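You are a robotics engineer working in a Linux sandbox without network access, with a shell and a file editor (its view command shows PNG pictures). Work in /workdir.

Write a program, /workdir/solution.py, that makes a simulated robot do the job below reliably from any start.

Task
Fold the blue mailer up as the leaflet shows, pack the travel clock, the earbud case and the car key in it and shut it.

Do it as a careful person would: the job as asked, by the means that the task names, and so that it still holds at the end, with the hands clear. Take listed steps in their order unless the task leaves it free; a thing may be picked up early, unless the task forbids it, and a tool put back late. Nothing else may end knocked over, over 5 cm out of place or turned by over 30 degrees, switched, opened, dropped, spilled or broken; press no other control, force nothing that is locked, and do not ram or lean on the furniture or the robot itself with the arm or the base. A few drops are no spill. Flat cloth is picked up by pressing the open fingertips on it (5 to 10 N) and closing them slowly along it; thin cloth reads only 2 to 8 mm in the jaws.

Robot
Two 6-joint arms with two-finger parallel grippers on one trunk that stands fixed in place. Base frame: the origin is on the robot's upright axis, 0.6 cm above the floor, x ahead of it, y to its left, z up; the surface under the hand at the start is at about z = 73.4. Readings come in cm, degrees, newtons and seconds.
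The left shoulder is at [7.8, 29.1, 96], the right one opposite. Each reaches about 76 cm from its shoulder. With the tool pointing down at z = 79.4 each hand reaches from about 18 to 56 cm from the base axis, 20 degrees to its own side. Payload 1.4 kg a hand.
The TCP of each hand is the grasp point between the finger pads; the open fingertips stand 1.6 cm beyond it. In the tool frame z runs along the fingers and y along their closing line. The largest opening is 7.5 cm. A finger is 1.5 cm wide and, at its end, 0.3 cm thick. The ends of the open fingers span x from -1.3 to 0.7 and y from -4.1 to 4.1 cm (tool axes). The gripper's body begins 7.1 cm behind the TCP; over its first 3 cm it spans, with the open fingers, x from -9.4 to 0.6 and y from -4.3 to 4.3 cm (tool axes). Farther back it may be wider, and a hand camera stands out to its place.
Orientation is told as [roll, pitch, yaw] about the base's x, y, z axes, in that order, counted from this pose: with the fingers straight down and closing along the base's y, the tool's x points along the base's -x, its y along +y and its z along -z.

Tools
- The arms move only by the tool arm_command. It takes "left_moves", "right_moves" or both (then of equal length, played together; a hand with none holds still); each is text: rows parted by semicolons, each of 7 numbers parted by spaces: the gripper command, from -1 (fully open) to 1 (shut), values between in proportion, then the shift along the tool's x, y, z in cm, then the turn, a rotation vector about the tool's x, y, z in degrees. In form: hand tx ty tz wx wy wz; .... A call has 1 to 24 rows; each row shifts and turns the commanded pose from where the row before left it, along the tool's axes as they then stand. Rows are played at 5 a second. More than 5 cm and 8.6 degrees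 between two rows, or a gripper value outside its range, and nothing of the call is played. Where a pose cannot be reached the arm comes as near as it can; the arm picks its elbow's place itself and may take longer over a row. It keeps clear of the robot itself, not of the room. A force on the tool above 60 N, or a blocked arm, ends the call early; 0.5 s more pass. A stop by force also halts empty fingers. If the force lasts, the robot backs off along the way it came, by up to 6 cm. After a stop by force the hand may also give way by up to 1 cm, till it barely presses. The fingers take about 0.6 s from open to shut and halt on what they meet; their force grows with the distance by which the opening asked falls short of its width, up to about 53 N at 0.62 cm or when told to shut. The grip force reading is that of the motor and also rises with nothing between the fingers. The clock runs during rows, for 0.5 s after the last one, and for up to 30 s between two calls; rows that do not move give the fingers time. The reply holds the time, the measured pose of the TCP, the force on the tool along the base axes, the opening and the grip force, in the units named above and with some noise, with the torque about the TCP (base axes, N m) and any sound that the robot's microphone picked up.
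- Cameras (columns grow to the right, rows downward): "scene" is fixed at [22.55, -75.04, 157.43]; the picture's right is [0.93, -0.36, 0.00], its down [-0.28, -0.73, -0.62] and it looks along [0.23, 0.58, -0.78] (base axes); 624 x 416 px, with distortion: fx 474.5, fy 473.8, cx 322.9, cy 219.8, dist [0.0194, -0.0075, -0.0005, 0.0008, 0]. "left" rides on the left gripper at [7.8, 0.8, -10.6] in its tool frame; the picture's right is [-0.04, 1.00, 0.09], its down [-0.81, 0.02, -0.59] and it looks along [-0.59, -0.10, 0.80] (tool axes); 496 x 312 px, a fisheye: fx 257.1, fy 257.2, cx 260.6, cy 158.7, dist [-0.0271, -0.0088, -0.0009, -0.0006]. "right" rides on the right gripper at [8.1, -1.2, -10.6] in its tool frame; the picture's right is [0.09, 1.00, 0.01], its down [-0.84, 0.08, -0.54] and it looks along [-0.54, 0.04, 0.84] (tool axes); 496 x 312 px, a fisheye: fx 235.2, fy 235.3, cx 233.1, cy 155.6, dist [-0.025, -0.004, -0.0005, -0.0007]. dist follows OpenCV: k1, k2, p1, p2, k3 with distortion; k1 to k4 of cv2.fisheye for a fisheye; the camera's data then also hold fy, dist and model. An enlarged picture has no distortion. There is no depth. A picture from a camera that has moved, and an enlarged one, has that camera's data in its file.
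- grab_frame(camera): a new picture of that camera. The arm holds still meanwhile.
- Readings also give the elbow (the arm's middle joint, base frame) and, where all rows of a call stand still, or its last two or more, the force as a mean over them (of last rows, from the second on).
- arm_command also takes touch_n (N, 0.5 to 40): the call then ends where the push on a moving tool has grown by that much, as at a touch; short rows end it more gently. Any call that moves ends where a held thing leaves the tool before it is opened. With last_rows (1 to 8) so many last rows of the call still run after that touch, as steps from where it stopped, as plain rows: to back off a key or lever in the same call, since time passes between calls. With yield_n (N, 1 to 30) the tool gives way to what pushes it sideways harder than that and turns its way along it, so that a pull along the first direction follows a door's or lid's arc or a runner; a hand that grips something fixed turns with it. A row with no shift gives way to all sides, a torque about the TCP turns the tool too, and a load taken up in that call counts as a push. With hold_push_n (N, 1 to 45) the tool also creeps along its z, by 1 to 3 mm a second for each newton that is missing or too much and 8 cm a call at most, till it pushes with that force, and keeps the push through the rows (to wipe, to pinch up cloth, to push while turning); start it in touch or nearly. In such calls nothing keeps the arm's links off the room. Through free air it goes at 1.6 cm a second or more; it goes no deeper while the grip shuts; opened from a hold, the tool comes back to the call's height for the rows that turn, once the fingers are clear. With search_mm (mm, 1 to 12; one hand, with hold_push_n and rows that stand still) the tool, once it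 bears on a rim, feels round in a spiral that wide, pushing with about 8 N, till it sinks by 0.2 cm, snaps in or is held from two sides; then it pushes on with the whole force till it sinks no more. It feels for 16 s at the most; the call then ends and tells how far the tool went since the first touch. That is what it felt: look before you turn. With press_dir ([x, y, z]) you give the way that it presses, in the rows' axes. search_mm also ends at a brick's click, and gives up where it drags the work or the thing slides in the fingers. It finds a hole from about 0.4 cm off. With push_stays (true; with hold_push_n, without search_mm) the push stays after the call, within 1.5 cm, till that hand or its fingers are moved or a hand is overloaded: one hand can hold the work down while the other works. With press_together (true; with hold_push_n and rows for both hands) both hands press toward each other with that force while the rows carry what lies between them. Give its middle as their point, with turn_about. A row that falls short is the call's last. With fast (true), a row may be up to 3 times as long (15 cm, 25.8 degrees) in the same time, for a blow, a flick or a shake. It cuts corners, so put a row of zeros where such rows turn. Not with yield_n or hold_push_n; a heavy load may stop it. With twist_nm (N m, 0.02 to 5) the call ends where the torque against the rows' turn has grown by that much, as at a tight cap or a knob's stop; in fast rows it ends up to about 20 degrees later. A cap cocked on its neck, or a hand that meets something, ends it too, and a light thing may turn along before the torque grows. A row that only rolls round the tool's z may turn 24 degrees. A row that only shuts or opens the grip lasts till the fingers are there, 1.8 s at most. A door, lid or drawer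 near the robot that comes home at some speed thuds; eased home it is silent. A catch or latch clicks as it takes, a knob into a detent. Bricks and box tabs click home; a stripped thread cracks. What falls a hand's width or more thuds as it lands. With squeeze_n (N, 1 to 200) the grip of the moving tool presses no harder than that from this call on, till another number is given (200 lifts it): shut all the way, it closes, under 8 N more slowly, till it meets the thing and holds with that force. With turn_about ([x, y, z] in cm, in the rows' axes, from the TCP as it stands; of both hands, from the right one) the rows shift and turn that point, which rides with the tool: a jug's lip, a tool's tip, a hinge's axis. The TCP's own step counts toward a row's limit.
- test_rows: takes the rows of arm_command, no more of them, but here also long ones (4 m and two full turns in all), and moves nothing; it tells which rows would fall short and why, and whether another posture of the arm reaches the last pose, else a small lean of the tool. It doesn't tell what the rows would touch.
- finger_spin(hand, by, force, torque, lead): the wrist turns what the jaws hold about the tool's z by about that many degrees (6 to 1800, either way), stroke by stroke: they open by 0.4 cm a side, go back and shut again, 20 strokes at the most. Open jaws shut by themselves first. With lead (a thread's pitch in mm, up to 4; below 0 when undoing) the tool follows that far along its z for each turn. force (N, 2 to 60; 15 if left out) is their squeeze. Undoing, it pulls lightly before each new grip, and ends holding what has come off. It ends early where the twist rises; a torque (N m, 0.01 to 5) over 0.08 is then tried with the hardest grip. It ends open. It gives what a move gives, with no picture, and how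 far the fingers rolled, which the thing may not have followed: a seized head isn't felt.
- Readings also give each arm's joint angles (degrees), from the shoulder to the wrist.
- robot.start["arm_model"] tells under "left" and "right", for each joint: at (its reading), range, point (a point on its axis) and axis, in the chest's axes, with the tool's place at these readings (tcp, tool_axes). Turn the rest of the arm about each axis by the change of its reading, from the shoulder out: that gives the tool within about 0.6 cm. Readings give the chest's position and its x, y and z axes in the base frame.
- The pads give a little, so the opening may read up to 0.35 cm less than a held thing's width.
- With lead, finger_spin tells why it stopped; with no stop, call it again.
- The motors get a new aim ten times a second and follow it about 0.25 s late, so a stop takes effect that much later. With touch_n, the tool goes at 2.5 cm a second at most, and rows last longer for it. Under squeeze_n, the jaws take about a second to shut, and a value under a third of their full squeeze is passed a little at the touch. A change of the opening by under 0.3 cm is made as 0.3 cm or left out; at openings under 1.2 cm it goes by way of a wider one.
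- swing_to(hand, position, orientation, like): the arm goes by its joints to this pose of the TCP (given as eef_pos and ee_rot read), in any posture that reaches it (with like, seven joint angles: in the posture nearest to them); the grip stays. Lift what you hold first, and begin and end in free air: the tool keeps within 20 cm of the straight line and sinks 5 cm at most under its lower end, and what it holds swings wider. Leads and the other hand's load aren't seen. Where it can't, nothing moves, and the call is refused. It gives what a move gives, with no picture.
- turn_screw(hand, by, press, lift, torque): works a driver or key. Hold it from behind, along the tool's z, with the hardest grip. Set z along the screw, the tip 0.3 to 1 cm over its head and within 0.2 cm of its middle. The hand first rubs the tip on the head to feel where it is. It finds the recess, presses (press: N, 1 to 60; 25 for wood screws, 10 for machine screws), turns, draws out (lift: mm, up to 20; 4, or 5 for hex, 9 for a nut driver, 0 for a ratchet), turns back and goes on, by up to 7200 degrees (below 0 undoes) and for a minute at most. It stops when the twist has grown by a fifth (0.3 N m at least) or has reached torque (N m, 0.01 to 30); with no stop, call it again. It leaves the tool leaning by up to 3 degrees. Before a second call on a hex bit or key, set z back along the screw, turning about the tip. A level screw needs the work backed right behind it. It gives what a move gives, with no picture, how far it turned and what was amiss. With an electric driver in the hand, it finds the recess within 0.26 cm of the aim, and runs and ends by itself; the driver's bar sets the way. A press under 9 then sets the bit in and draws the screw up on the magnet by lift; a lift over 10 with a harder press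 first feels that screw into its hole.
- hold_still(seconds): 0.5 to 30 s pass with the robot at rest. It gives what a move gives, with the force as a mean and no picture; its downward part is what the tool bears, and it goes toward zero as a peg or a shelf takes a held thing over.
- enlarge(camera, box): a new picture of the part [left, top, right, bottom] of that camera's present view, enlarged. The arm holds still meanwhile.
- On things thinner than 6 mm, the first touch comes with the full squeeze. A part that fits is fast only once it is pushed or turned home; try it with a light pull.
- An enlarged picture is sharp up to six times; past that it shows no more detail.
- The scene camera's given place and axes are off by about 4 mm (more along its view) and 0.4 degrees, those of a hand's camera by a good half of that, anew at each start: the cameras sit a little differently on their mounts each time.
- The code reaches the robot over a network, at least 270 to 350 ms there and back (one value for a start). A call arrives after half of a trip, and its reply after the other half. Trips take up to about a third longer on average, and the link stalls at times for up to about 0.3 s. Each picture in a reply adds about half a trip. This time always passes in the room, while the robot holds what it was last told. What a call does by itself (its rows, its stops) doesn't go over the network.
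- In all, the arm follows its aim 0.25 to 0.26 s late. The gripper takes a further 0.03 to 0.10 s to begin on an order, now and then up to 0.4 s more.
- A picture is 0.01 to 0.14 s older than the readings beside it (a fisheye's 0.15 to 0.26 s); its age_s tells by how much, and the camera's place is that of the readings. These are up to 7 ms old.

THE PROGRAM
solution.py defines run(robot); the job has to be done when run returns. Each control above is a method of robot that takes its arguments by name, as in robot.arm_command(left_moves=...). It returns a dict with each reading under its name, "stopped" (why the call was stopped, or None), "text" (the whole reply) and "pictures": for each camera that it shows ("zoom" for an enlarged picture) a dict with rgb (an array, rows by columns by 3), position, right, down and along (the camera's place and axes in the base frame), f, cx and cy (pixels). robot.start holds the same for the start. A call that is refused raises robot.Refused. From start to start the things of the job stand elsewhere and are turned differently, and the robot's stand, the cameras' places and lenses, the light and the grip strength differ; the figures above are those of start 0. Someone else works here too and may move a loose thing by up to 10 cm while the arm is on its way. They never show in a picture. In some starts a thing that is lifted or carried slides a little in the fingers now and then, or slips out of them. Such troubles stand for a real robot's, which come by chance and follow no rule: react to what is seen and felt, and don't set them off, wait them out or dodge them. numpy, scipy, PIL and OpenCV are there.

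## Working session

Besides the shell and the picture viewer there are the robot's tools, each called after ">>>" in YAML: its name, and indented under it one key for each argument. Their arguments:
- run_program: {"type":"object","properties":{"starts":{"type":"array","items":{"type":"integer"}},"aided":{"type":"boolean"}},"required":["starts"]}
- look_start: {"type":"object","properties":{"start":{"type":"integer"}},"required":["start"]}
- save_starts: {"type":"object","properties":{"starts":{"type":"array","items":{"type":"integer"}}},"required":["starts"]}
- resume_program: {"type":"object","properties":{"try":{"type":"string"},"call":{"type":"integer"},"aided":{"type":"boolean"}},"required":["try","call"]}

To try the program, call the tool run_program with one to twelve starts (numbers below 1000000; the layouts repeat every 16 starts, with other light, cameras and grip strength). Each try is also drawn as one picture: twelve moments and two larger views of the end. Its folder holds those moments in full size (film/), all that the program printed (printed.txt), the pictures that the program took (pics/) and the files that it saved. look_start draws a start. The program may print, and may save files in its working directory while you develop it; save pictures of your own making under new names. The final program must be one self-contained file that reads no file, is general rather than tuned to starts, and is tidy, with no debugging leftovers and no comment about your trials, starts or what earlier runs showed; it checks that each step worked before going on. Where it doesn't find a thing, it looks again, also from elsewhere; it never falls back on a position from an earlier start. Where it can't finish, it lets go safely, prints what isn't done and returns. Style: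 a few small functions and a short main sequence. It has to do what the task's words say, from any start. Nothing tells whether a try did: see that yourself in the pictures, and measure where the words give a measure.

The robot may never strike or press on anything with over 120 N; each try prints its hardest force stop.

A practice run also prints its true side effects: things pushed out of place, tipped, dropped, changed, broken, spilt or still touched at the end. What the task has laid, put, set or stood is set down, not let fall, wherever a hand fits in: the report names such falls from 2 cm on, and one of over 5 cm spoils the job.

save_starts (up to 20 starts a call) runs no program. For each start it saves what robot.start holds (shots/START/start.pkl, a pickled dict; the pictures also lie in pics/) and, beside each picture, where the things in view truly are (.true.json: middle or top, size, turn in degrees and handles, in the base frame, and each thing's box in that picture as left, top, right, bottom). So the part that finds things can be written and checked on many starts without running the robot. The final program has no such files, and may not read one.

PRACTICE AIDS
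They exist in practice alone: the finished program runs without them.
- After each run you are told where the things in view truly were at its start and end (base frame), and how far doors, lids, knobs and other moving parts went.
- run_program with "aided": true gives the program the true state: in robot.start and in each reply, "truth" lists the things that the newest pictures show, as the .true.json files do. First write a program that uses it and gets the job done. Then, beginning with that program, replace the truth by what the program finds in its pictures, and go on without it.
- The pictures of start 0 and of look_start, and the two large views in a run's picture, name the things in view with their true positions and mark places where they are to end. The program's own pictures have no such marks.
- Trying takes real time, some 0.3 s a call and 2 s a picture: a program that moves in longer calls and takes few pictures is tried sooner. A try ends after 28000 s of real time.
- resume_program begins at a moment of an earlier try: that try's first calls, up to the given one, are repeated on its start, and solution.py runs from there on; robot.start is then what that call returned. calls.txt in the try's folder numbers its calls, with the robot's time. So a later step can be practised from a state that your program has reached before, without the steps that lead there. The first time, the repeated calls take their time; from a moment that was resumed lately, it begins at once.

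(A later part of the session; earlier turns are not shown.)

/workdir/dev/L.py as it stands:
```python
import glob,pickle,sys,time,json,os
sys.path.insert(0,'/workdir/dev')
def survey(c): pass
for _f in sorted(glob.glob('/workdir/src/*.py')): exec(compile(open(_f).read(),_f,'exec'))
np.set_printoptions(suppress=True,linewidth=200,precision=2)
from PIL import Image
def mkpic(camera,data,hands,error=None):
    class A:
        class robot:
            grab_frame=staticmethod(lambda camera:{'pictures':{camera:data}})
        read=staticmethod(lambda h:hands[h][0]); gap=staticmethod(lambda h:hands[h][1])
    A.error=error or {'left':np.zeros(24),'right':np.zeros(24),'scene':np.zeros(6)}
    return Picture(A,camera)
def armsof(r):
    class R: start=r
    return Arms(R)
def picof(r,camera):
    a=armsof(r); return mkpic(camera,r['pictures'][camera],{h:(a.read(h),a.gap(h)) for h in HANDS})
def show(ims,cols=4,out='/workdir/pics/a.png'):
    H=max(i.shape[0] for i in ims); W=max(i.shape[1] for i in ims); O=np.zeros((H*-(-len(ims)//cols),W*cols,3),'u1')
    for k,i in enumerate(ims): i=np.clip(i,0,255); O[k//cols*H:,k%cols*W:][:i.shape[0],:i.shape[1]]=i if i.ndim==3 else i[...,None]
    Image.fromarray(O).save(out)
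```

```bash
cd /workdir; cat dev/build.py dev/hooks.py dev/V.py dev/ed.py
```

```text
"""build.py [final] [R=run:call] [TRUTH=box,things,table] [WATCH=fn,..] [STOP=words,..] [X=extra.py]"""
import sys,glob,pickle
o=dict(a.split('=',1) for a in sys.argv[1:] if '=' in a)
s=''.join(open(f).read() for f in sorted(glob.glob('/workdir/src/*.py')))
if 'final' not in sys.argv:
    st=None
    if 'R' in o:
        r,n=o['R'].split(':'); st=pickle.load(open(glob.glob('/workdir/runs/%s*/states.pkl'%r)[0] if '_' not in r else '/workdir/runs/%s/states.pkl'%r,'rb'))[int(n)]
    if 'def survey' not in s: s=s.replace("STAGES = (","def survey(c): pass\nSTAGES = (")
    L=lambda k,d='':[w.replace('_',' ') if k=='STOP' else w for w in o.get(k,d).split(',') if w]
    s+='\nRESUME=%r\nTRUTH=%r;WATCH=%r;STOP=%r;SAVE=%s;EYE_SET=%s\n'%(st,L('TRUTH'),L('WATCH'),L('STOP'),o.get('SAVE',1),o.get('EYES','(1,0)'))
    s+=open('/workdir/dev/hooks.py').read()+(open(o['X']).read() if 'X' in o else '')
open('/workdir/solution.py','w').write(s)


# ======================= development hooks (not part of the final program)
import pickle, zlib, time as _time, traceback
np.set_printoptions(suppress=True, linewidth=200, precision=2)
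_NAMES = {'front wall': 'front', 'back wall': 'back', 'lid': 'lid', 'tuck flap': 'flap'}
for _n, _s in (('left', '-'), ('right', '+')):
    _NAMES.update({_n + ' ' + a: b + _s for a, b in (('front ear', 'front ear'), ('back ear', 'back ear'), ('outer wall', 'outer'), ('wall top', 'top'), ('inner wall', 'inner'), ('lid wing', 'wing'))})
_SH = lambda n: {'front': 'F', 'back': 'B'}.get(n, n if n in ('lid', 'flap') else ''.join(w[0] for w in n.split()) + n[-1])
class _D: n = 0; truth = {}; G = np.eye(4); states = {}; last = {}; stage = 0; looks = 0; log = []; c = None
def _say(*a):
    print(*a)
def _detail(*a):
    _D.log.append(' '.join(map(str, a))); open('detail.txt', 'w').write('\n'.join(_D.log) + '\n')
class _Robot:
    def __init__(s, r): s.r = r; s.start = r.start; s.Refused = r.Refused; s.take(r.start)
    def take(s, r):
        for t in r.get('truth') or []: _D.truth[t['name']] = dict(t, n=_D.n)
    def __getattr__(s, k):
        def f(**a):
            r = getattr(s.r, k)(**a); _D.n += 1
            if r.get('pictures'): s.take(r)
            if k == 'arm_command':
                extra = [l for l in r['text'].split('\n') if l and not l.startswith(('clock', 'left_', 'right_', 'chest', 'left joints', 'right joints', 'stops so', 'stopped in'))]
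                if extra or r['stopped']: _say('   !! #%d' % _D.n, (r['stopped'] or '')[:100], [e[:190] for e in extra])
            return r
        return f
def _true_state():
    T = _D.truth
    if 'blue mailer' not in T: return None
    m = T['blue mailer']; A = [(0, 0)]; B = [m['centre'][:2]]
    for n, p in {'back wall': (0, 5.9), 'front wall': (0, -5.9), 'left outer wall': (-9.83, 0), 'right outer wall': (9.83, 0)}.items():
        t = T.get('blue mailer ' + n)
        if t and t['n'] >= _D.since: A.append(p); B.append(t['pivot'][:2])
    A = np.array(A) @ [1, 1j]; B = np.array(B) @ [1, 1j]
    r = np.sum((B - B.mean()) * np.conj(A - A.mean())) + 40 * np.exp(1j * np.radians(m['yaw'])); r /= abs(r); p = B.mean() - r * A.mean()
    M = pose([p.real, p.imag, m['centre'][2] if m['tilt'] else (m['centre'][2] + m['foot_top_z'][0] + .15) / 2], [0, 0, np.angle(r, deg=True)])
    ang = {_NAMES[n[12:]]: t['now'] for n, t in T.items() if 'now' in t and t['n'] >= _D.since}
    things = {n: (apply(_D.G, T[n]['centre']), T[n]['yaw'] + 90 + yaw_of(_D.G), T[n]['tilt'], T[n]['size'], T[n]['n'] >= _D.since) for n in WIDTHS if n in T}
    return dict(box=_D.G @ M, angles=ang, tilt=m['tilt'], things=things)
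_D.since = 0
def _pack(p):
    d = dict(p.data); d['rgb'] = cv2.imencode('.png', d['rgb'])[1]
    return dict(camera=p.camera, data=d, hands={h: tuple(k[:2]) for h, k in p.hands.items()})
def _plain(c):
    d = {k: v for k, v in c.__dict__.items() if k not in ('arms', 'scene', 'table', 'things', 'grasp', 'seen')}
    d['arms'] = dict(aim={h: tuple(k) for h, k in c.arms.aim.items()}, error=c.arms.error, reply={k: v for k, v in c.arms.reply.items() if k not in ('pictures', 'truth')})
    if hasattr(c, 'things'): d['things'] = {n: tuple(t) for n, t in c.things.items()}
    if getattr(c, 'grasp', None): d['grasp'] = tuple(c.grasp)
    if getattr(c, 'table', None): d['table'] = c.table.__dict__
    d['scene'] = dict(c.scene.__dict__, data=dict(c.scene.data, rgb=c.scene.data['rgb'].shape), hands={h: tuple(k) for h, k in c.scene.hands.items()})
    d['scene'] = {k: v for k, v in d['scene'].items() if k in ('camera', 'data', 'hands', 'given', 'pose')}
    return pickle.loads(pickle.dumps(d))
def _restore(c, d):
    d = dict(d); a = d.pop('arms'); c.arms.aim = {h: Key(*k) for h, k in a['aim'].items()}; c.arms.error = a['error']; c.arms.reply = a['reply']
    c.scene = Picture.__new__(Picture); c.scene.__dict__.update(d.pop('scene')); c.scene.data = dict(c.scene.data, rgb=np.zeros(c.scene.data['rgb'], 'u1'))
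    if 'things' in d: c.things = {n: Thing(*t) for n, t in d.pop('things').items()}
    if 'grasp' in d: c.grasp = Key(*d.pop('grasp'))
    if 'table' in d: c.table = Table.__new__(Table); c.table.__dict__.update(d.pop('table'))
    c.__dict__.update(d)
def _checkpoint(c):
    _D.states[_D.n] = zlib.compress(pickle.dumps((_plain(c), {k: getattr(_D, k) for k in ('n', 'truth', 'G', 'last', 'stage', 'looks')})))
    pickle.dump(_D.states, open('states.pkl', 'wb'))
_taken = []
_pinit = Picture.__init__
def _pi(s, *a, **k): _pinit(s, *a, **k); _taken.append(s)
Picture.__init__ = _pi
def _dump(tag, c, before, t):
    if SAVE: pickle.dump(dict(tag=tag, n=_D.n, pics=[_pack(p) for p in _taken], before=before, after=_plain(c), truth=t), open('L%03d_%s.pkl' % (_D.looks, tag.replace(' ', '_')), 'wb'))
    _D.looks += 1; _taken.clear()
def _true_things(c, t, names=None):
    for n, v in t['things'].items():
        if v[4] and (names is None or n in names): c.things[n] = Thing(n, v[0][:2], v[1])
_look = getattr(Cell, 'look', None)
def _dlook(c, *a, **k):
    before = _plain(c); _D.since = _D.n; _taken.clear(); t0 = _time.process_time()
    c.pictures(EYE_SET) if 'box' in TRUTH else _look(c, *a, **k)
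    t = _true_state()
    if 'box' in TRUTH: c.box = t['box'].copy(); c.box[2, 3] = c.level; c.angles.update(t['angles'])
    if 'things' in TRUTH: _true_things(c, t)
    ang = t['angles'] if t else c.angles
    ch = {n: a for n, a in ang.items() if abs(a - _D.last.get(n, 0)) > 2.5}; _D.last.update(ch)
    err = ''
    if t and 'box' not in TRUTH:
        e = change(t['box'], c.box)[[0, 1, 5]]
        err = (' ERR %s' % e.round(1) if (np.abs(e) > [.25, .25, 1.2]).any() else '') + ''.join(' ERR %s=%.0f(%.0f)' % (_SH(n), c.angles[n], a) for n, a in ang.items() if abs(a - c.angles[n]) > 7 and n[:3] not in ('top', 'inn'))
    line = '  #%d (%.1f %.1f %.0f)%s %s%s' % (_D.n, *c.box[:2, 3], yaw_of(c.box), ' tilt%d' % t['tilt'] if t and t['tilt'] > 1 else '', ' '.join('%s=%.0f' % (_SH(n), a) for n, a in sorted(ch.items())), err)
    if t and _D.tag.startswith('pack'): line += ' ' + ' '.join('%s%s y%.0f t%d' % (n[-4:], apply(inv(t['box']), v[0]).round(1), (v[1] - yaw_of(t['box'])) % 180, v[2]) for n, v in t['things'].items() if np.abs(apply(inv(t['box']), v[0])).max() < 12)
    _say(_D.tag, line); _detail('LOOK', line); _dump(_D.tag, c, before, t); _checkpoint(c)
Cell.look = _dlook; _D.tag = 'start'
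_go = Cell.go
def _dgo(c, role, *keys, **k):
    try: return _go(c, role, *keys, **k)
    finally:
        f = traceback.extract_stack()[-2]; h = c.hand(role); r = c.arms.reply
        if f.name != 'travel':
            tip = apply(inv(c.box) @ c.arms.pose(h), TIP) * [-1 if c.mirrored else 1, 1, 1]; extra = ''
            if f.name in WATCH:
                _D.since = _D.n; c.overview(); t = _true_state(); _taken.pop()
                if t: extra = ' | %s t%d ' % (numbers(inv(c.box) @ t['box'])[[0, 1, 2, 5]].round(1), t['tilt']) + ' '.join('%s=%.0f' % (_SH(n), a) for n, a in sorted(t['angles'].items()) if abs(a - _D.last.get(n, 0)) > 1.5)
            _detail('#%d' % _D.n, f.name, role, 'tip', tip.round(1), 'lag', change(c.arms.aim[h].pose, c.arms.read(h)).round(1), 'F', r[h + '_ft_force'], 'gap', r[h + '_finger_gap'], extra)
Cell.go = _dgo
_work = work
def work(c, *steps, **k):
    def wrap(s):
        def do(c):
            _D.tag = s.what.replace('the ', '').replace("'", '')[:22] + ('~' if c.mirrored else ''); _detail('STEP', _D.tag)
            if any(w in s.what for w in STOP): raise SystemExit
            s.do(c)
        return s._replace(do=do)
    _work(c, *map(wrap, steps), **k)
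_calibrate = calibrate
def _dcal(c):
    try: _calibrate(c)
    finally:
        t = _true_state()
        if t and c.box is not None: _D.G = c.box @ inv(t['box']); _say('cal', change(t['box'], c.box)[[0, 1, 2, 5]], c.arms.error['left'][:6].round(1), c.arms.error['right'][:6].round(1), '#%d' % _D.n)
        _dump('cal', c, None, _true_state())
if 'table' in TRUTH:
    class Table:
        def __init__(s, edge): s.edge = edge
        def depth(s, p): return np.minimum(np.real(p) - s.edge, np.minimum(50 - np.imag(p), 55 + np.imag(p)))
_survey = globals().get('survey')
def _dsurvey(c):
    before = _plain(c); _D.since = _D.n; _taken.clear()
    try:
        if 'table' in TRUTH:
            for hand in HANDS:
                for eye, target in (((30, 30, 34), (42, 46, 0)), ((36, 36, 34), (36, 40, 0)), ((34, 22, 34), (52, 22, 0))):
                    S = [1, SIDE[hand], 1]; k = gaze(np.multiply(eye, S) + [0, 0, c.level], np.multiply(target, S) + [0, 0, c.level])
                    if c.ease(hand, k) > 0: c.travel(hand, k); Picture(c.arms, hand)
                c.stand_by(hand)
            Picture(c.arms, 'scene'); p = c.box[:2, 3]
            c.table = Table(33 if np.linalg.norm(p - [46.9, -29.9]) < 2 or abs(yaw_of(c.box) - 137) < 1.5 else 22); c.things = {}; c.ahead = max(0, c.table.edge - 30); _D.since = 0
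        else: _survey(c)
    finally:
        t = _true_state()
        if 'things' in TRUTH: _true_things(c, t)
        _dump('survey', c, before, t); _D.stage += 1; _checkpoint(c); _say('survey #%d' % _D.n, c.ahead, {n[-4:]: (t.place.round(1).tolist(), round(t.yaw)) for n, t in c.things.items()})
_closely = globals().get('look_closely')
def look_closely(c, name, hand):
    before = _plain(c); _D.since = _D.n; _taken.clear()
    try:
        if 'things' in TRUTH: Picture(c.arms, hand); _true_things(c, _true_state())
        else: _closely(c, name, hand)
    finally:
        t = _true_state(); _dump('close ' + name, c, before, t)
        if t and name in t['things']:
            v = t['things'][name]; e = c.things[name].place - v[0][:2], turn_between(c.things[name], Thing(name, 0, v[1]))
            if np.abs(e[0]).max() > .4 or abs(e[1]) > 6: _say('   ERR', name, *e)
def _stage(i, f):
    def g(c):
        if i >= _D.stage: _D.stage = i; {calibrate: _dcal, _survey: _dsurvey}.get(f, f)(c)
    return g
STAGES = tuple((w, _stage(i, f)) for i, (w, f) in enumerate(STAGES))
_run = run; _cinit = Cell.__init__
def _ci(c, robot):
    if RESUME:
        d, e = pickle.loads(zlib.decompress(RESUME)); robot.start = d['arms']['reply']
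    _cinit(c, robot); _D.c = c
    if RESUME:
        _restore(c, d)
        for k, v in e.items(): setattr(_D, k, v)
Cell.__init__ = _ci
def run(robot):
    try: main(Cell(_Robot(robot))) if 'main' in globals() else _run(_Robot(robot))
    except SystemExit: print('dev stop')
    except Exception as e: print(repr(e), [(f.name, f.line[:60]) for f in traceback.extract_tb(e.__traceback__)[-4:]])
    print('calls', _D.n, 'cpu %.0f' % _time.process_time(), 'clock', _D.c.arms.reply.get('clock'))
def peek(c, tag='', *cams):
    _D.since = _D.n; c.overview()
    for h in cams: Picture(c.arms, c.hand(h))
    t = _true_state(); r = c.arms.reply; m = [-1 if c.mirrored else 1, 1, 1]
    print(tag, numbers(inv(c.box) @ t['box'])[[0, 1, 2, 5]].round(1), ' '.join('%s=%.0f' % (_SH(n), a) for n, a in sorted(t['angles'].items()) if abs(a - _D.last.get(n, 0)) > 1.5),
          *[(ro, (m * apply(inv(c.box) @ c.arms.pose(c.hand(ro)), TIP)).round(1).tolist(), r[c.hand(ro) + '_ft_force'], r[c.hand(ro) + '_finger_gap']) for ro in 'r'])
"""vision bench helpers"""
from L import *
import L as _L
def files(run): return sorted(f for r in run.split(',') for f in glob.glob('/workdir/runs/%s*/L*.pkl'%r))
def load(f):
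    d=pickle.load(open(f,'rb')); err=d['after']['arms']['error']
    d['P']=[mkpic(p['camera'],dict(p['data'],rgb=cv2.imdecode(p['data']['rgb'],1)),p['hands'],err) for p in d['pics']]
    if not d['tag'].startswith(('cal','survey','close')): d['P']=[p for p in d['P'] if not d['after']['held'].get(p.camera)]
    d['name']=f.split('/')[-2][:3]+f.split('/')[-2][9:].rjust(3,'_')+os.path.basename(f)[:-4]
    return d
def cell(st):
    c=Cell.__new__(Cell); st=dict(st); a=st.pop('arms'); c.arms=Arms.__new__(Arms); c.arms.error=a['error']; c.arms.reply=a['reply']; c.arms.aim={h:Key(*k) for h,k in a['aim'].items()}; c.arms.trim={h:np.zeros(6) for h in HANDS}
    c.things={n:Thing(*t) for n,t in st.pop('things',{}).items()}; st['angles']=dict(st['angles']); c.__dict__.update(st); return c
def overlay(p,box,angles,col=(255,255,0),im=None,s=1,gain=1.3):
    if im is None: im=cv2.resize(np.clip(p.data['rgb']*gain,0,255).astype('u1'),None,fx=s,fy=s,interpolation=cv2.INTER_CUBIC)
    for n,P in PANELS.items():
        C=P.corners; pts=np.vstack([np.linspace(a,b,6) for a,b in zip(C,np.roll(C,-1,0))])
        px=(p.pixels(apply(box@fold(n,angles),np.c_[pts,np.zeros(len(pts))]))+.5)*s-.5
        cv2.polylines(im,[np.int32(np.clip(px,-3000,3000)*16)],True,col,1,cv2.LINE_AA,4)
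    return im
def find(run,n): return [f for f in files(run) if pickle.load(open(f,'rb'))['n']==n][-1]
if __name__=='__main__':
    ims=[]
    for n in sys.argv[2:]:
        d=load(find(sys.argv[1],int(n))); print(d['name'],{k:round(v) for k,v in d['truth']['angles'].items()})
        row=[cv2.resize(np.clip(p.data['rgb']*1.3,0,255).astype('u1'),(400,252),interpolation=cv2.INTER_AREA) for p in d['P']]; ims+=(row+[row[0]*0]*5)[:5]
    show(ims,5)
def ed(f,*pairs):
    import glob
    f=glob.glob('/workdir/src/%s*'%f)[0] if '/' not in f else f
    s=open(f).read()
    for a,b in zip(pairs[::2],pairs[1::2]):
        assert a in s,(f,a[:70]); s=s.replace(a,b)
    open(f,'w').write(s)
def redef(f,code):
    """replace top-level defs (or methods, if indented) of the same name; new ones go before the next known one"""
    import glob,re
    f=glob.glob('/workdir/src/%s*'%f)[0] if '/' not in f else f
    s=open(f).read(); code=code.strip('\n'); ind=re.match(' *',code).group(); gap='\n\n' if ind else '\n\n\n'; pend=''
    for part in re.split(r'\n+(?=%s(?:def|class) )'%ind,code):
        name=re.match(r' *((?:def|class) \w+)',part).group(1)
        m=re.search(r'^%s%s[(:].*\n(?:(?:%s .*)?\n)*'%(ind,name,ind),s,re.M)
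        if not m: pend+=part+gap; continue
        tail=m.group()[len(m.group().rstrip('\n')):]; s=s[:m.start()]+pend+part+tail+s[m.end():]; pend=''
    open(f,'w').write(s+pend)
def undef(f,*names):
    import glob,re
    f=glob.glob('/workdir/src/%s*'%f)[0]; s=open(f).read()
    for n in names:
        s,k=re.subn(r'^(?:def|class) %s[(:].*\n(?:(?: .*)?\n)*'%n,'',s,flags=re.M); assert k==1,n
    open(f,'w').write(s)
```

```bash
cd /workdir; cat dev/L.py dev/sv.py dev/vb.py dev/vs.py dev/dry2.py dev/mock.py dev/mont.py; ls runs | tail -12; cat runs/067_start9/printed.txt | cut -c1-220
```

```text
import glob,pickle,sys,time,json,os
sys.path.insert(0,'/workdir/dev')
def survey(c): pass
for _f in sorted(glob.glob('/workdir/src/*.py')): exec(compile(open(_f).read(),_f,'exec'))
np.set_printoptions(suppress=True,linewidth=200,precision=2)
from PIL import Image
def mkpic(camera,data,hands,error=None):
    class A:
        class robot:
            grab_frame=staticmethod(lambda camera:{'pictures':{camera:data}})
        read=staticmethod(lambda h:hands[h][0]); gap=staticmethod(lambda h:hands[h][1])
    A.error=error or {'left':np.zeros(24),'right':np.zeros(24),'scene':np.zeros(6)}
    return Picture(A,camera)
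def armsof(r):
    class R: start=r
    return Arms(R)
def picof(r,camera):
    a=armsof(r); return mkpic(camera,r['pictures'][camera],{h:(a.read(h),a.gap(h)) for h in HANDS})
def show(ims,cols=4,out='/workdir/pics/a.png'):
    H=max(i.shape[0] for i in ims); W=max(i.shape[1] for i in ims); O=np.zeros((H*-(-len(ims)//cols),W*cols,3),'u1')
    for k,i in enumerate(ims): i=np.clip(i,0,255); O[k//cols*H:,k%cols*W:][:i.shape[0],:i.shape[1]]=i if i.ndim==3 else i[...,None]
    Image.fromarray(O).save(out)
"""survey bench"""
from V import *
ims=[]
for f in files(sys.argv[1]):
    if not ('survey' in f or 'close' in f or 'inside' in f): continue
    d=load(f); c=cell(d['after']); T=d['truth']['things']
    def err(t): v=T[t.name]; return '%s %s %.0f w%.1f'%(t.name[-4:],(t.place-v[0][:2]).round(1),turn_between(t,t._replace(yaw=v[1])),t.width-v[3][0])
    if 'survey' in f:
        c.table=table_in(d['P'],c.level); c.things={}; t0=time.time(); miss=agreed(c,d['P'],list(SIZES)); t0=time.time()-t0
        al=[t for p in d['P'] for t in things_in(p,c.level,(42,0),(30,66))]; ok=lambda t:np.linalg.norm(t.place-T[t.name][0][:2])<1.5
        print(d['name'],len(d['P']),'%.0fs'%t0,miss,[(sum(ok(t) for t in al if t.name==n).__int__(),sum(not ok(t) for t in al if t.name==n)) for n in SIZES],*map(err,c.things.values()),'edge %.0f'%(40-on_table(c,40)))
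        maps=np.array([laid_on(p,pose([45,0,c.level]),(35,70),3) for p in d['P']]); v=sum(map(like_table,maps)); maps[maps.max(-1)<55]=np.nan
        import warnings; warnings.simplefilter('ignore'); im=np.nan_to_num(np.nanmedian(maps,0)).astype('u1'); im[::4,::4][v[::4,::4]>=2]=255
        cv2.polylines(im,[np.int32((c.table-[10,-70])[:,::-1]*3)],True,(255,255,0)); ims.append(im[::-1,::-1])
    else:
        n=d['tag'][6:]; n=n if n in T else 'car key'; print(' ',d['name'],*[err(t) for t in things_in(d['P'][0],c.level,T[n][0][:2],(16,16))],sep=' | ')
if ims: show(ims,min(4,len(ims)))
"""bench of fit_state: vb.py runs [first:last]"""
from V import *
SH=lambda n: {'front': 'F', 'back': 'B'}.get(n, n if n in ('lid', 'flap') else ''.join(w[0] for w in n.split()) + n[-1])
def bench(run,sl=slice(None)):
    prev=None; out={}; E=[]
    for f in files(run)[sl]:
        d=load(f)
        if d['tag'].startswith(('cal','survey','close')) : continue
        b,a=d['before'],d['after']; exp=state_of(b['box'],b['angles'])
        if prev is None: before=exp.copy()
        else:
            before=prev[0]; keep=np.abs(exp-prev[1])<1e-6; exp=np.where(keep,before,exp)
        t=time.time(); ev=Evidence(d['P'],apply(b['box'],[0,3,5]),b['level']); s=fit_state(ev,before,exp); t=time.time()-t
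        T=d['truth']; e=s[:3]-state_of(T['box'],a['angles'])[:3]; E.append(e); ang=dict(zip(HINGES,s[3:])); tr=dict(T['angles'])
        for k in '+-':
            ang['inner'+k]+=ang.pop('top'+k)
            if 'top'+k in tr and 'inner'+k in tr: tr['inner'+k]+=tr['top'+k]
            else: tr.pop('inner'+k,0)
        bf=dict(zip(HINGES,before[3:])); bf['inner+']+=bf['top+']; bf['inner-']+=bf['top-']
        print(d['n'],d['tag'][:14],'%.0fs'%t,e.round(1),' '.join('%s=%.0f(%.0f)'%(SH(n),v,tr[n]) if n in tr else '%s:%.0f'%(SH(n),v) for n,v in ang.items() if (abs(v-tr[n])>5 if n in tr else abs(v-bf[n])>7)),flush=True)
        prev=s,state_of(a['box'],a['angles']); out[d['n']]=s
    print('rms',np.sqrt(np.mean(np.square(E),0))); pickle.dump(out,open('/tmp/vb_%s_%s.pkl'%(run,sl.start),'wb'))
if __name__=='__main__': bench(sys.argv[1],slice(*[int(x) if x else None for x in (sys.argv[2] if len(sys.argv)>2 else ':').split(':')]))
from V import *
S={}
for f in sorted(glob.glob('/tmp/vb_%s_*.pkl'%sys.argv[1]),key=os.path.getmtime): S.update(pickle.load(open(f,'rb')))
ims=[]; cols=0
for a in sys.argv[2:]:
    n=int(a.rstrip('etr')); d=load(find(sys.argv[1],n)); b=d['after']; s=S.get(n) if n in S and 't' not in a else state_of(b['box'],b['angles']); mid=apply((d['before'] or b)['box'],[0,3,5]); ev=Evidence(d['P'],mid,b['level'])
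    fr=pose([*s[:2],b['level']],[0,0,s[2]])@folded(s[3:]); row=[]
    for p,lens,bl,ed in zip(d['P'],ev.lenses,ev.blue,ev.edges):
        T=looking(p.pose[:3,3],mid); im=np.clip(laid_on(p,T@pose([0,0,np.linalg.norm(mid-T[:3,3])]),[ev.HALF]*2,ev.SCALE)*1.4,0,255).astype('u1')
        if 'e' in a: im=np.clip(np.dstack([np.abs(ed)*200+70*(bl<0)*-bl,np.abs(ed)*200,np.abs(ed)*200+120*(bl>0)*bl]),0,255).astype('u1').copy()
        elif 'r' not in a:
            for F,R in zip(fr,RINGS): q=apply(lens,apply(F,R)); cv2.polylines(im,[np.int32(q[:,:2]/np.maximum(q[:,2:],3)*16)],True,(255,255,0),1,cv2.LINE_AA,4)
        row.append(im[50:370,50:350])
    ims.append(row); cols=max(cols,len(row))
show([i for r in ims for i in (r+[r[0]*0]*cols)[:cols]],cols if cols>3 else 2*cols)
"""kinematic dry run of the whole sequence: perfect arms, looks believe the expectations"""
from L import *
import util as U, traceback
def dry(i,stages=slice(2,None),err=None,verbose=False,jit=0):
    s=U.start(i); T=U.truth(i); worst={}
    class R:
        start=s
        def arm_command(_,**k):
            r=dict(c.arms.reply,text='',stopped=None,heard='click, click'); rows={h:[np.array(x.split(),float) for x in k[h+'_moves'].split(';')] for h in HANDS if h+'_moves' in k}
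            f=[f.name for f in traceback.extract_stack() if f.filename.endswith(('7_fold.py','8_pack.py'))] or ['look']; tag=f[0]+('/t' if any(f.name=='travel' for f in traceback.extract_stack()) else '')
            for j in range(len(list(rows.values())[0])):
                for h in rows:
                    v=rows[h][j]; assert np.linalg.norm(v[1:4])<5 and np.linalg.norm(v[4:])<8.6; P[h]=P[h]@pose(v[1:4],v[4:]); G[h]=3.75*(1-v[0])
                B=[balls(h,P[h],G[h]) for h in HANDS]; w=np.array([min(margin(h,P[h]) for h in rows),min(map(room_to_chest,B)),room_between(*B)]); worst[tag]=np.minimum(worst.get(tag,99),w); N[1]+=1
            for h in HANDS: r[h+'_eef_pos']=P[h][:3,3]; r[h+'_ee_rot']=Rotation.from_matrix((P[h]@DOWN)[:3,:3]).as_euler('xyz',degrees=True); r[h+'_finger_gap']=G[h]
            N[0]+=1; return r
    c=Cell(R()); P={h:c.arms.read(h) for h in HANDS}; G=dict.fromkeys(HANDS,7.5); N=[0,0]; rng=np.random.default_rng(i)
    if err:
        for h in HANDS: c.arms.error[h][:6]=rng.normal(0,err,6)*[.5,.7,.7,1.3,1,1]
    c.box=U.boxpose(T); c.level=c.box[2,3]; c.things={n:Thing(n,np.array(T[n]['centre'][:2]),T[n]['yaw']+90) for n in WIDTHS}
    class Tb:
        edge=33 if i%16 in(7,11) else 22
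        def depth(s,p): return np.minimum(np.real(p)-s.edge,np.minimum(50-np.imag(p),60+np.imag(p)))
    c.table=Tb(); c.ahead=max(0,Tb.edge-30); log=[]
    def look(*a,**k):
        for h in sorted(HANDS,key=lambda h:-c.arms.pose(h)[2,3]):
            if not c.held[h]: c.stand_by(h)
        if jit and not any(c.held.values()): c.box=c.box@pose([*rng.normal(0,jit*.3,2),0],[0,0,rng.normal(0,jit)])
        log.append((*c.box[:2,3].round(),round(yaw_of(c.box))))
    c.look=look
    def cg(role,what,*a): c.held[c.hand(role)]=what
    c.check_grip=cg; import L; L.look_closely=lambda *a:None; t=time.time(); cnt={}
    for n in('shove','put_aside','face_robot'):
        def f(c,*a,n=n,g=ORIG.setdefault(n,getattr(L,n))): cnt[n]=cnt.get(n,0)+1; return g(c,*a)
        setattr(L,n,f)
    try:
        for w,f in STAGES[stages]: f(c)
    except Stuck as e: print('STUCK',w,e)
    print(i,'calls,rows',N,'%.0fs'%(time.time()-t),cnt,{k:v.round(1).tolist() for k,v in worst.items() if v[0]<3.5 or v[1]<1.5 or v[2]<1.5})
    if verbose: print(np.array(log).tolist())
ORIG={}
if __name__=='__main__':
    for i in sys.argv[1:]: dry(int(i))
import sys,runpy,io,contextlib; sys.path.insert(0,'/workdir/dev')
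from sim import *
import os; os.chdir('/tmp')
m=Kin(int(sys.argv[1]))
try:
    with contextlib.redirect_stdout(io.StringIO()): runpy.run_path('/workdir/solution.py')['run'](m)
    print('dry ok',m.n)
except Exception as e:
    import traceback; print([ (f.lineno,f.line[:90]) for f in traceback.extract_tb(e.__traceback__) if 'solution' in f.filename][:3],repr(e).replace('np.float64',''))
import sys,glob,numpy as np,cv2
from PIL import Image
run=sorted(glob.glob('/workdir/runs/%s*'%sys.argv[1]))[-1] if sys.argv[1]!='last' else sorted(glob.glob('/workdir/runs/*'))[-1]
fs=sorted(glob.glob(run+'/pics/*%s.png'%sys.argv[2]));n=len(fs);fs=eval('fs[%s]'%sys.argv[3]) if ',' not in sys.argv[3] else [fs[int(i)] for i in sys.argv[3].split(',') if i]
cols=int(sys.argv[4]) if len(sys.argv)>4 else 3;w=int(sys.argv[5]) if len(sys.argv)>5 else 480;hh=w*2//3
ims=[]
for f in fs:
    im=np.array(Image.open(f).convert('RGB').resize((w,hh),Image.LANCZOS));im=(255*(im/255.)**.7).astype(np.uint8);cv2.putText(im,f.split('/')[-1][:-4],(3,14),0,.5,(255,255,0));ims.append(im)
while len(ims)%cols: ims.append(ims[0]*0)
Image.fromarray(np.vstack([np.hstack(ims[i:i+cols]) for i in range(0,len(ims),cols)])).save('/workdir/pics/a.png');print(run,n)
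057_start8
058_start8
059_start8
060_start8
061_start8
062_start8
064_start14
064_start9
065_start9
066_start9
067_start9
068_start9
crease back wall   #318 (41.1 -15.8 -2) B=80 be-=-38 F=24 lid=-12
crease back wall   #338 (41.1 -29.9 -7) B=86 be+=-40 be-=-41
raise front wall   #353 (43.4 -1.5 -46) F=48
turn mailer to robot   #369 (39.5 0.0 -90) 
fold back ear   #378 (39.5 0.1 -91) F=90
fold back ear   #388 (39.4 0.1 -91) 
fold front ear   #398 (39.5 0.1 -91) fe+=80
fold back ear~   #408 (41.9 0.1 -96) F=48
fold back ear~   #417 (41.9 0.3 -96) B=83 F=90
fold back ear~   #427 (41.9 0.2 -96) 
fold front ear~   #437 (42.0 0.2 -96) fe-=79
lift side flap~   #450 (41.9 -0.1 -96) o-=6
To raise the side wall: the side flap is not in the jaws
raise side wall~   #464 (44.2 -0.4 -91) F=48 t-=10
turn mailer to robot~   #479 (40.1 -0.0 -90) 
raise side wall~   #488 (40.1 0.1 -91) F=90
raise side wall~   #499 (40.2 0.0 -90) fe-=84 o-=35
set back wall upright~   #508 (40.2 -0.0 -90) B=94
   !! #515 stopped in row 10 (left hand): the held thing left the tool; the commanded pose is now the measured  ['heard: click, click']
lock side wall~   #541 (40.5 -0.2 -91) B=84 be-=-62 fe-=90 i-=91 o-=90 t-=88
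set back wall upright~   #550 (40.2 0.1 -90) B=89
lift side flap   #560 (40.2 0.1 -90) 
lift side flap   #569 (40.4 0.1 -90) be-=-68
lift side flap   #582 (40.6 0.2 -89) o+=6
To raise the side wall: the side flap is not in the jaws
raise side wall   #596 (40.6 0.2 -89) t+=7
lift side flap   #605 (40.7 0.3 -90) 
lift side flap   #618 (40.9 0.5 -88) 
To raise the side wall: the side flap is not in the jaws
raise side wall   #632 (40.9 0.5 -88) 
raise side wall   #641 (41.2 0.5 -89) 
raise side wall   #652 (41.2 0.4 -88) fe+=84 o+=35
   !! #659 stopped in row 10 (right hand): the held thing left the tool; the commanded pose is now the measured []
   !! #670  ['heard: click, click']
lock side wall   #679 (41.6 0.5 -88) be+=-69 fe+=90 i+=99 o+=90 t+=80
pack earbud case   #698 (41.5 0.5 -88)  case[-3.5 -0.1  1.3] y90 t0
pack car key   #717 (41.5 0.5 -88)  case[-3.5 -0.1  1.3] y90 t0  key[ 3.9 -0.3  1. ] y88 t0
pack travel clock   #739 (41.5 0.6 -88)  case[-5.4 -0.   1.3] y86 t0  key[6.2 0.1 1. ] y101 t0 lock[ 0.7 -0.4  1.1] y90 t0
fold lids wing   #748 (41.8 0.6 -89) 
fold lids wing   #764 (42.0 0.8 -87) flap=-3 lid=-2 w+=95
turn mailer to robot   #775 (42.0 0.9 -88) 
turn mailer to robot   #790 (40.1 0.1 -90) 
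fold lids wing~   #799 (40.3 0.1 -90) 
fold lids wing~   #815 (40.0 0.1 -89) lid=2 w-=11
fold lids wing~   #831 (40.2 -0.2 -90) lid=-2 w-=95
crease lids flap~   #844 (40.5 -0.2 -91) B=82 be+=-58 lid=2
shut lid~   #854 (40.5 -0.2 -91) flap=52
shut lid~   #885 (37.6 2.6 -85) B=85 be+=-64 flap=73 lid=50 w+=90
shut lid~   #916 (38.8 3.6 -93) B=89 be+=-69 flap=89 lid=90
The mailer is folded, packed and shut.
calls 916 cpu 10 clock 1578.2
```

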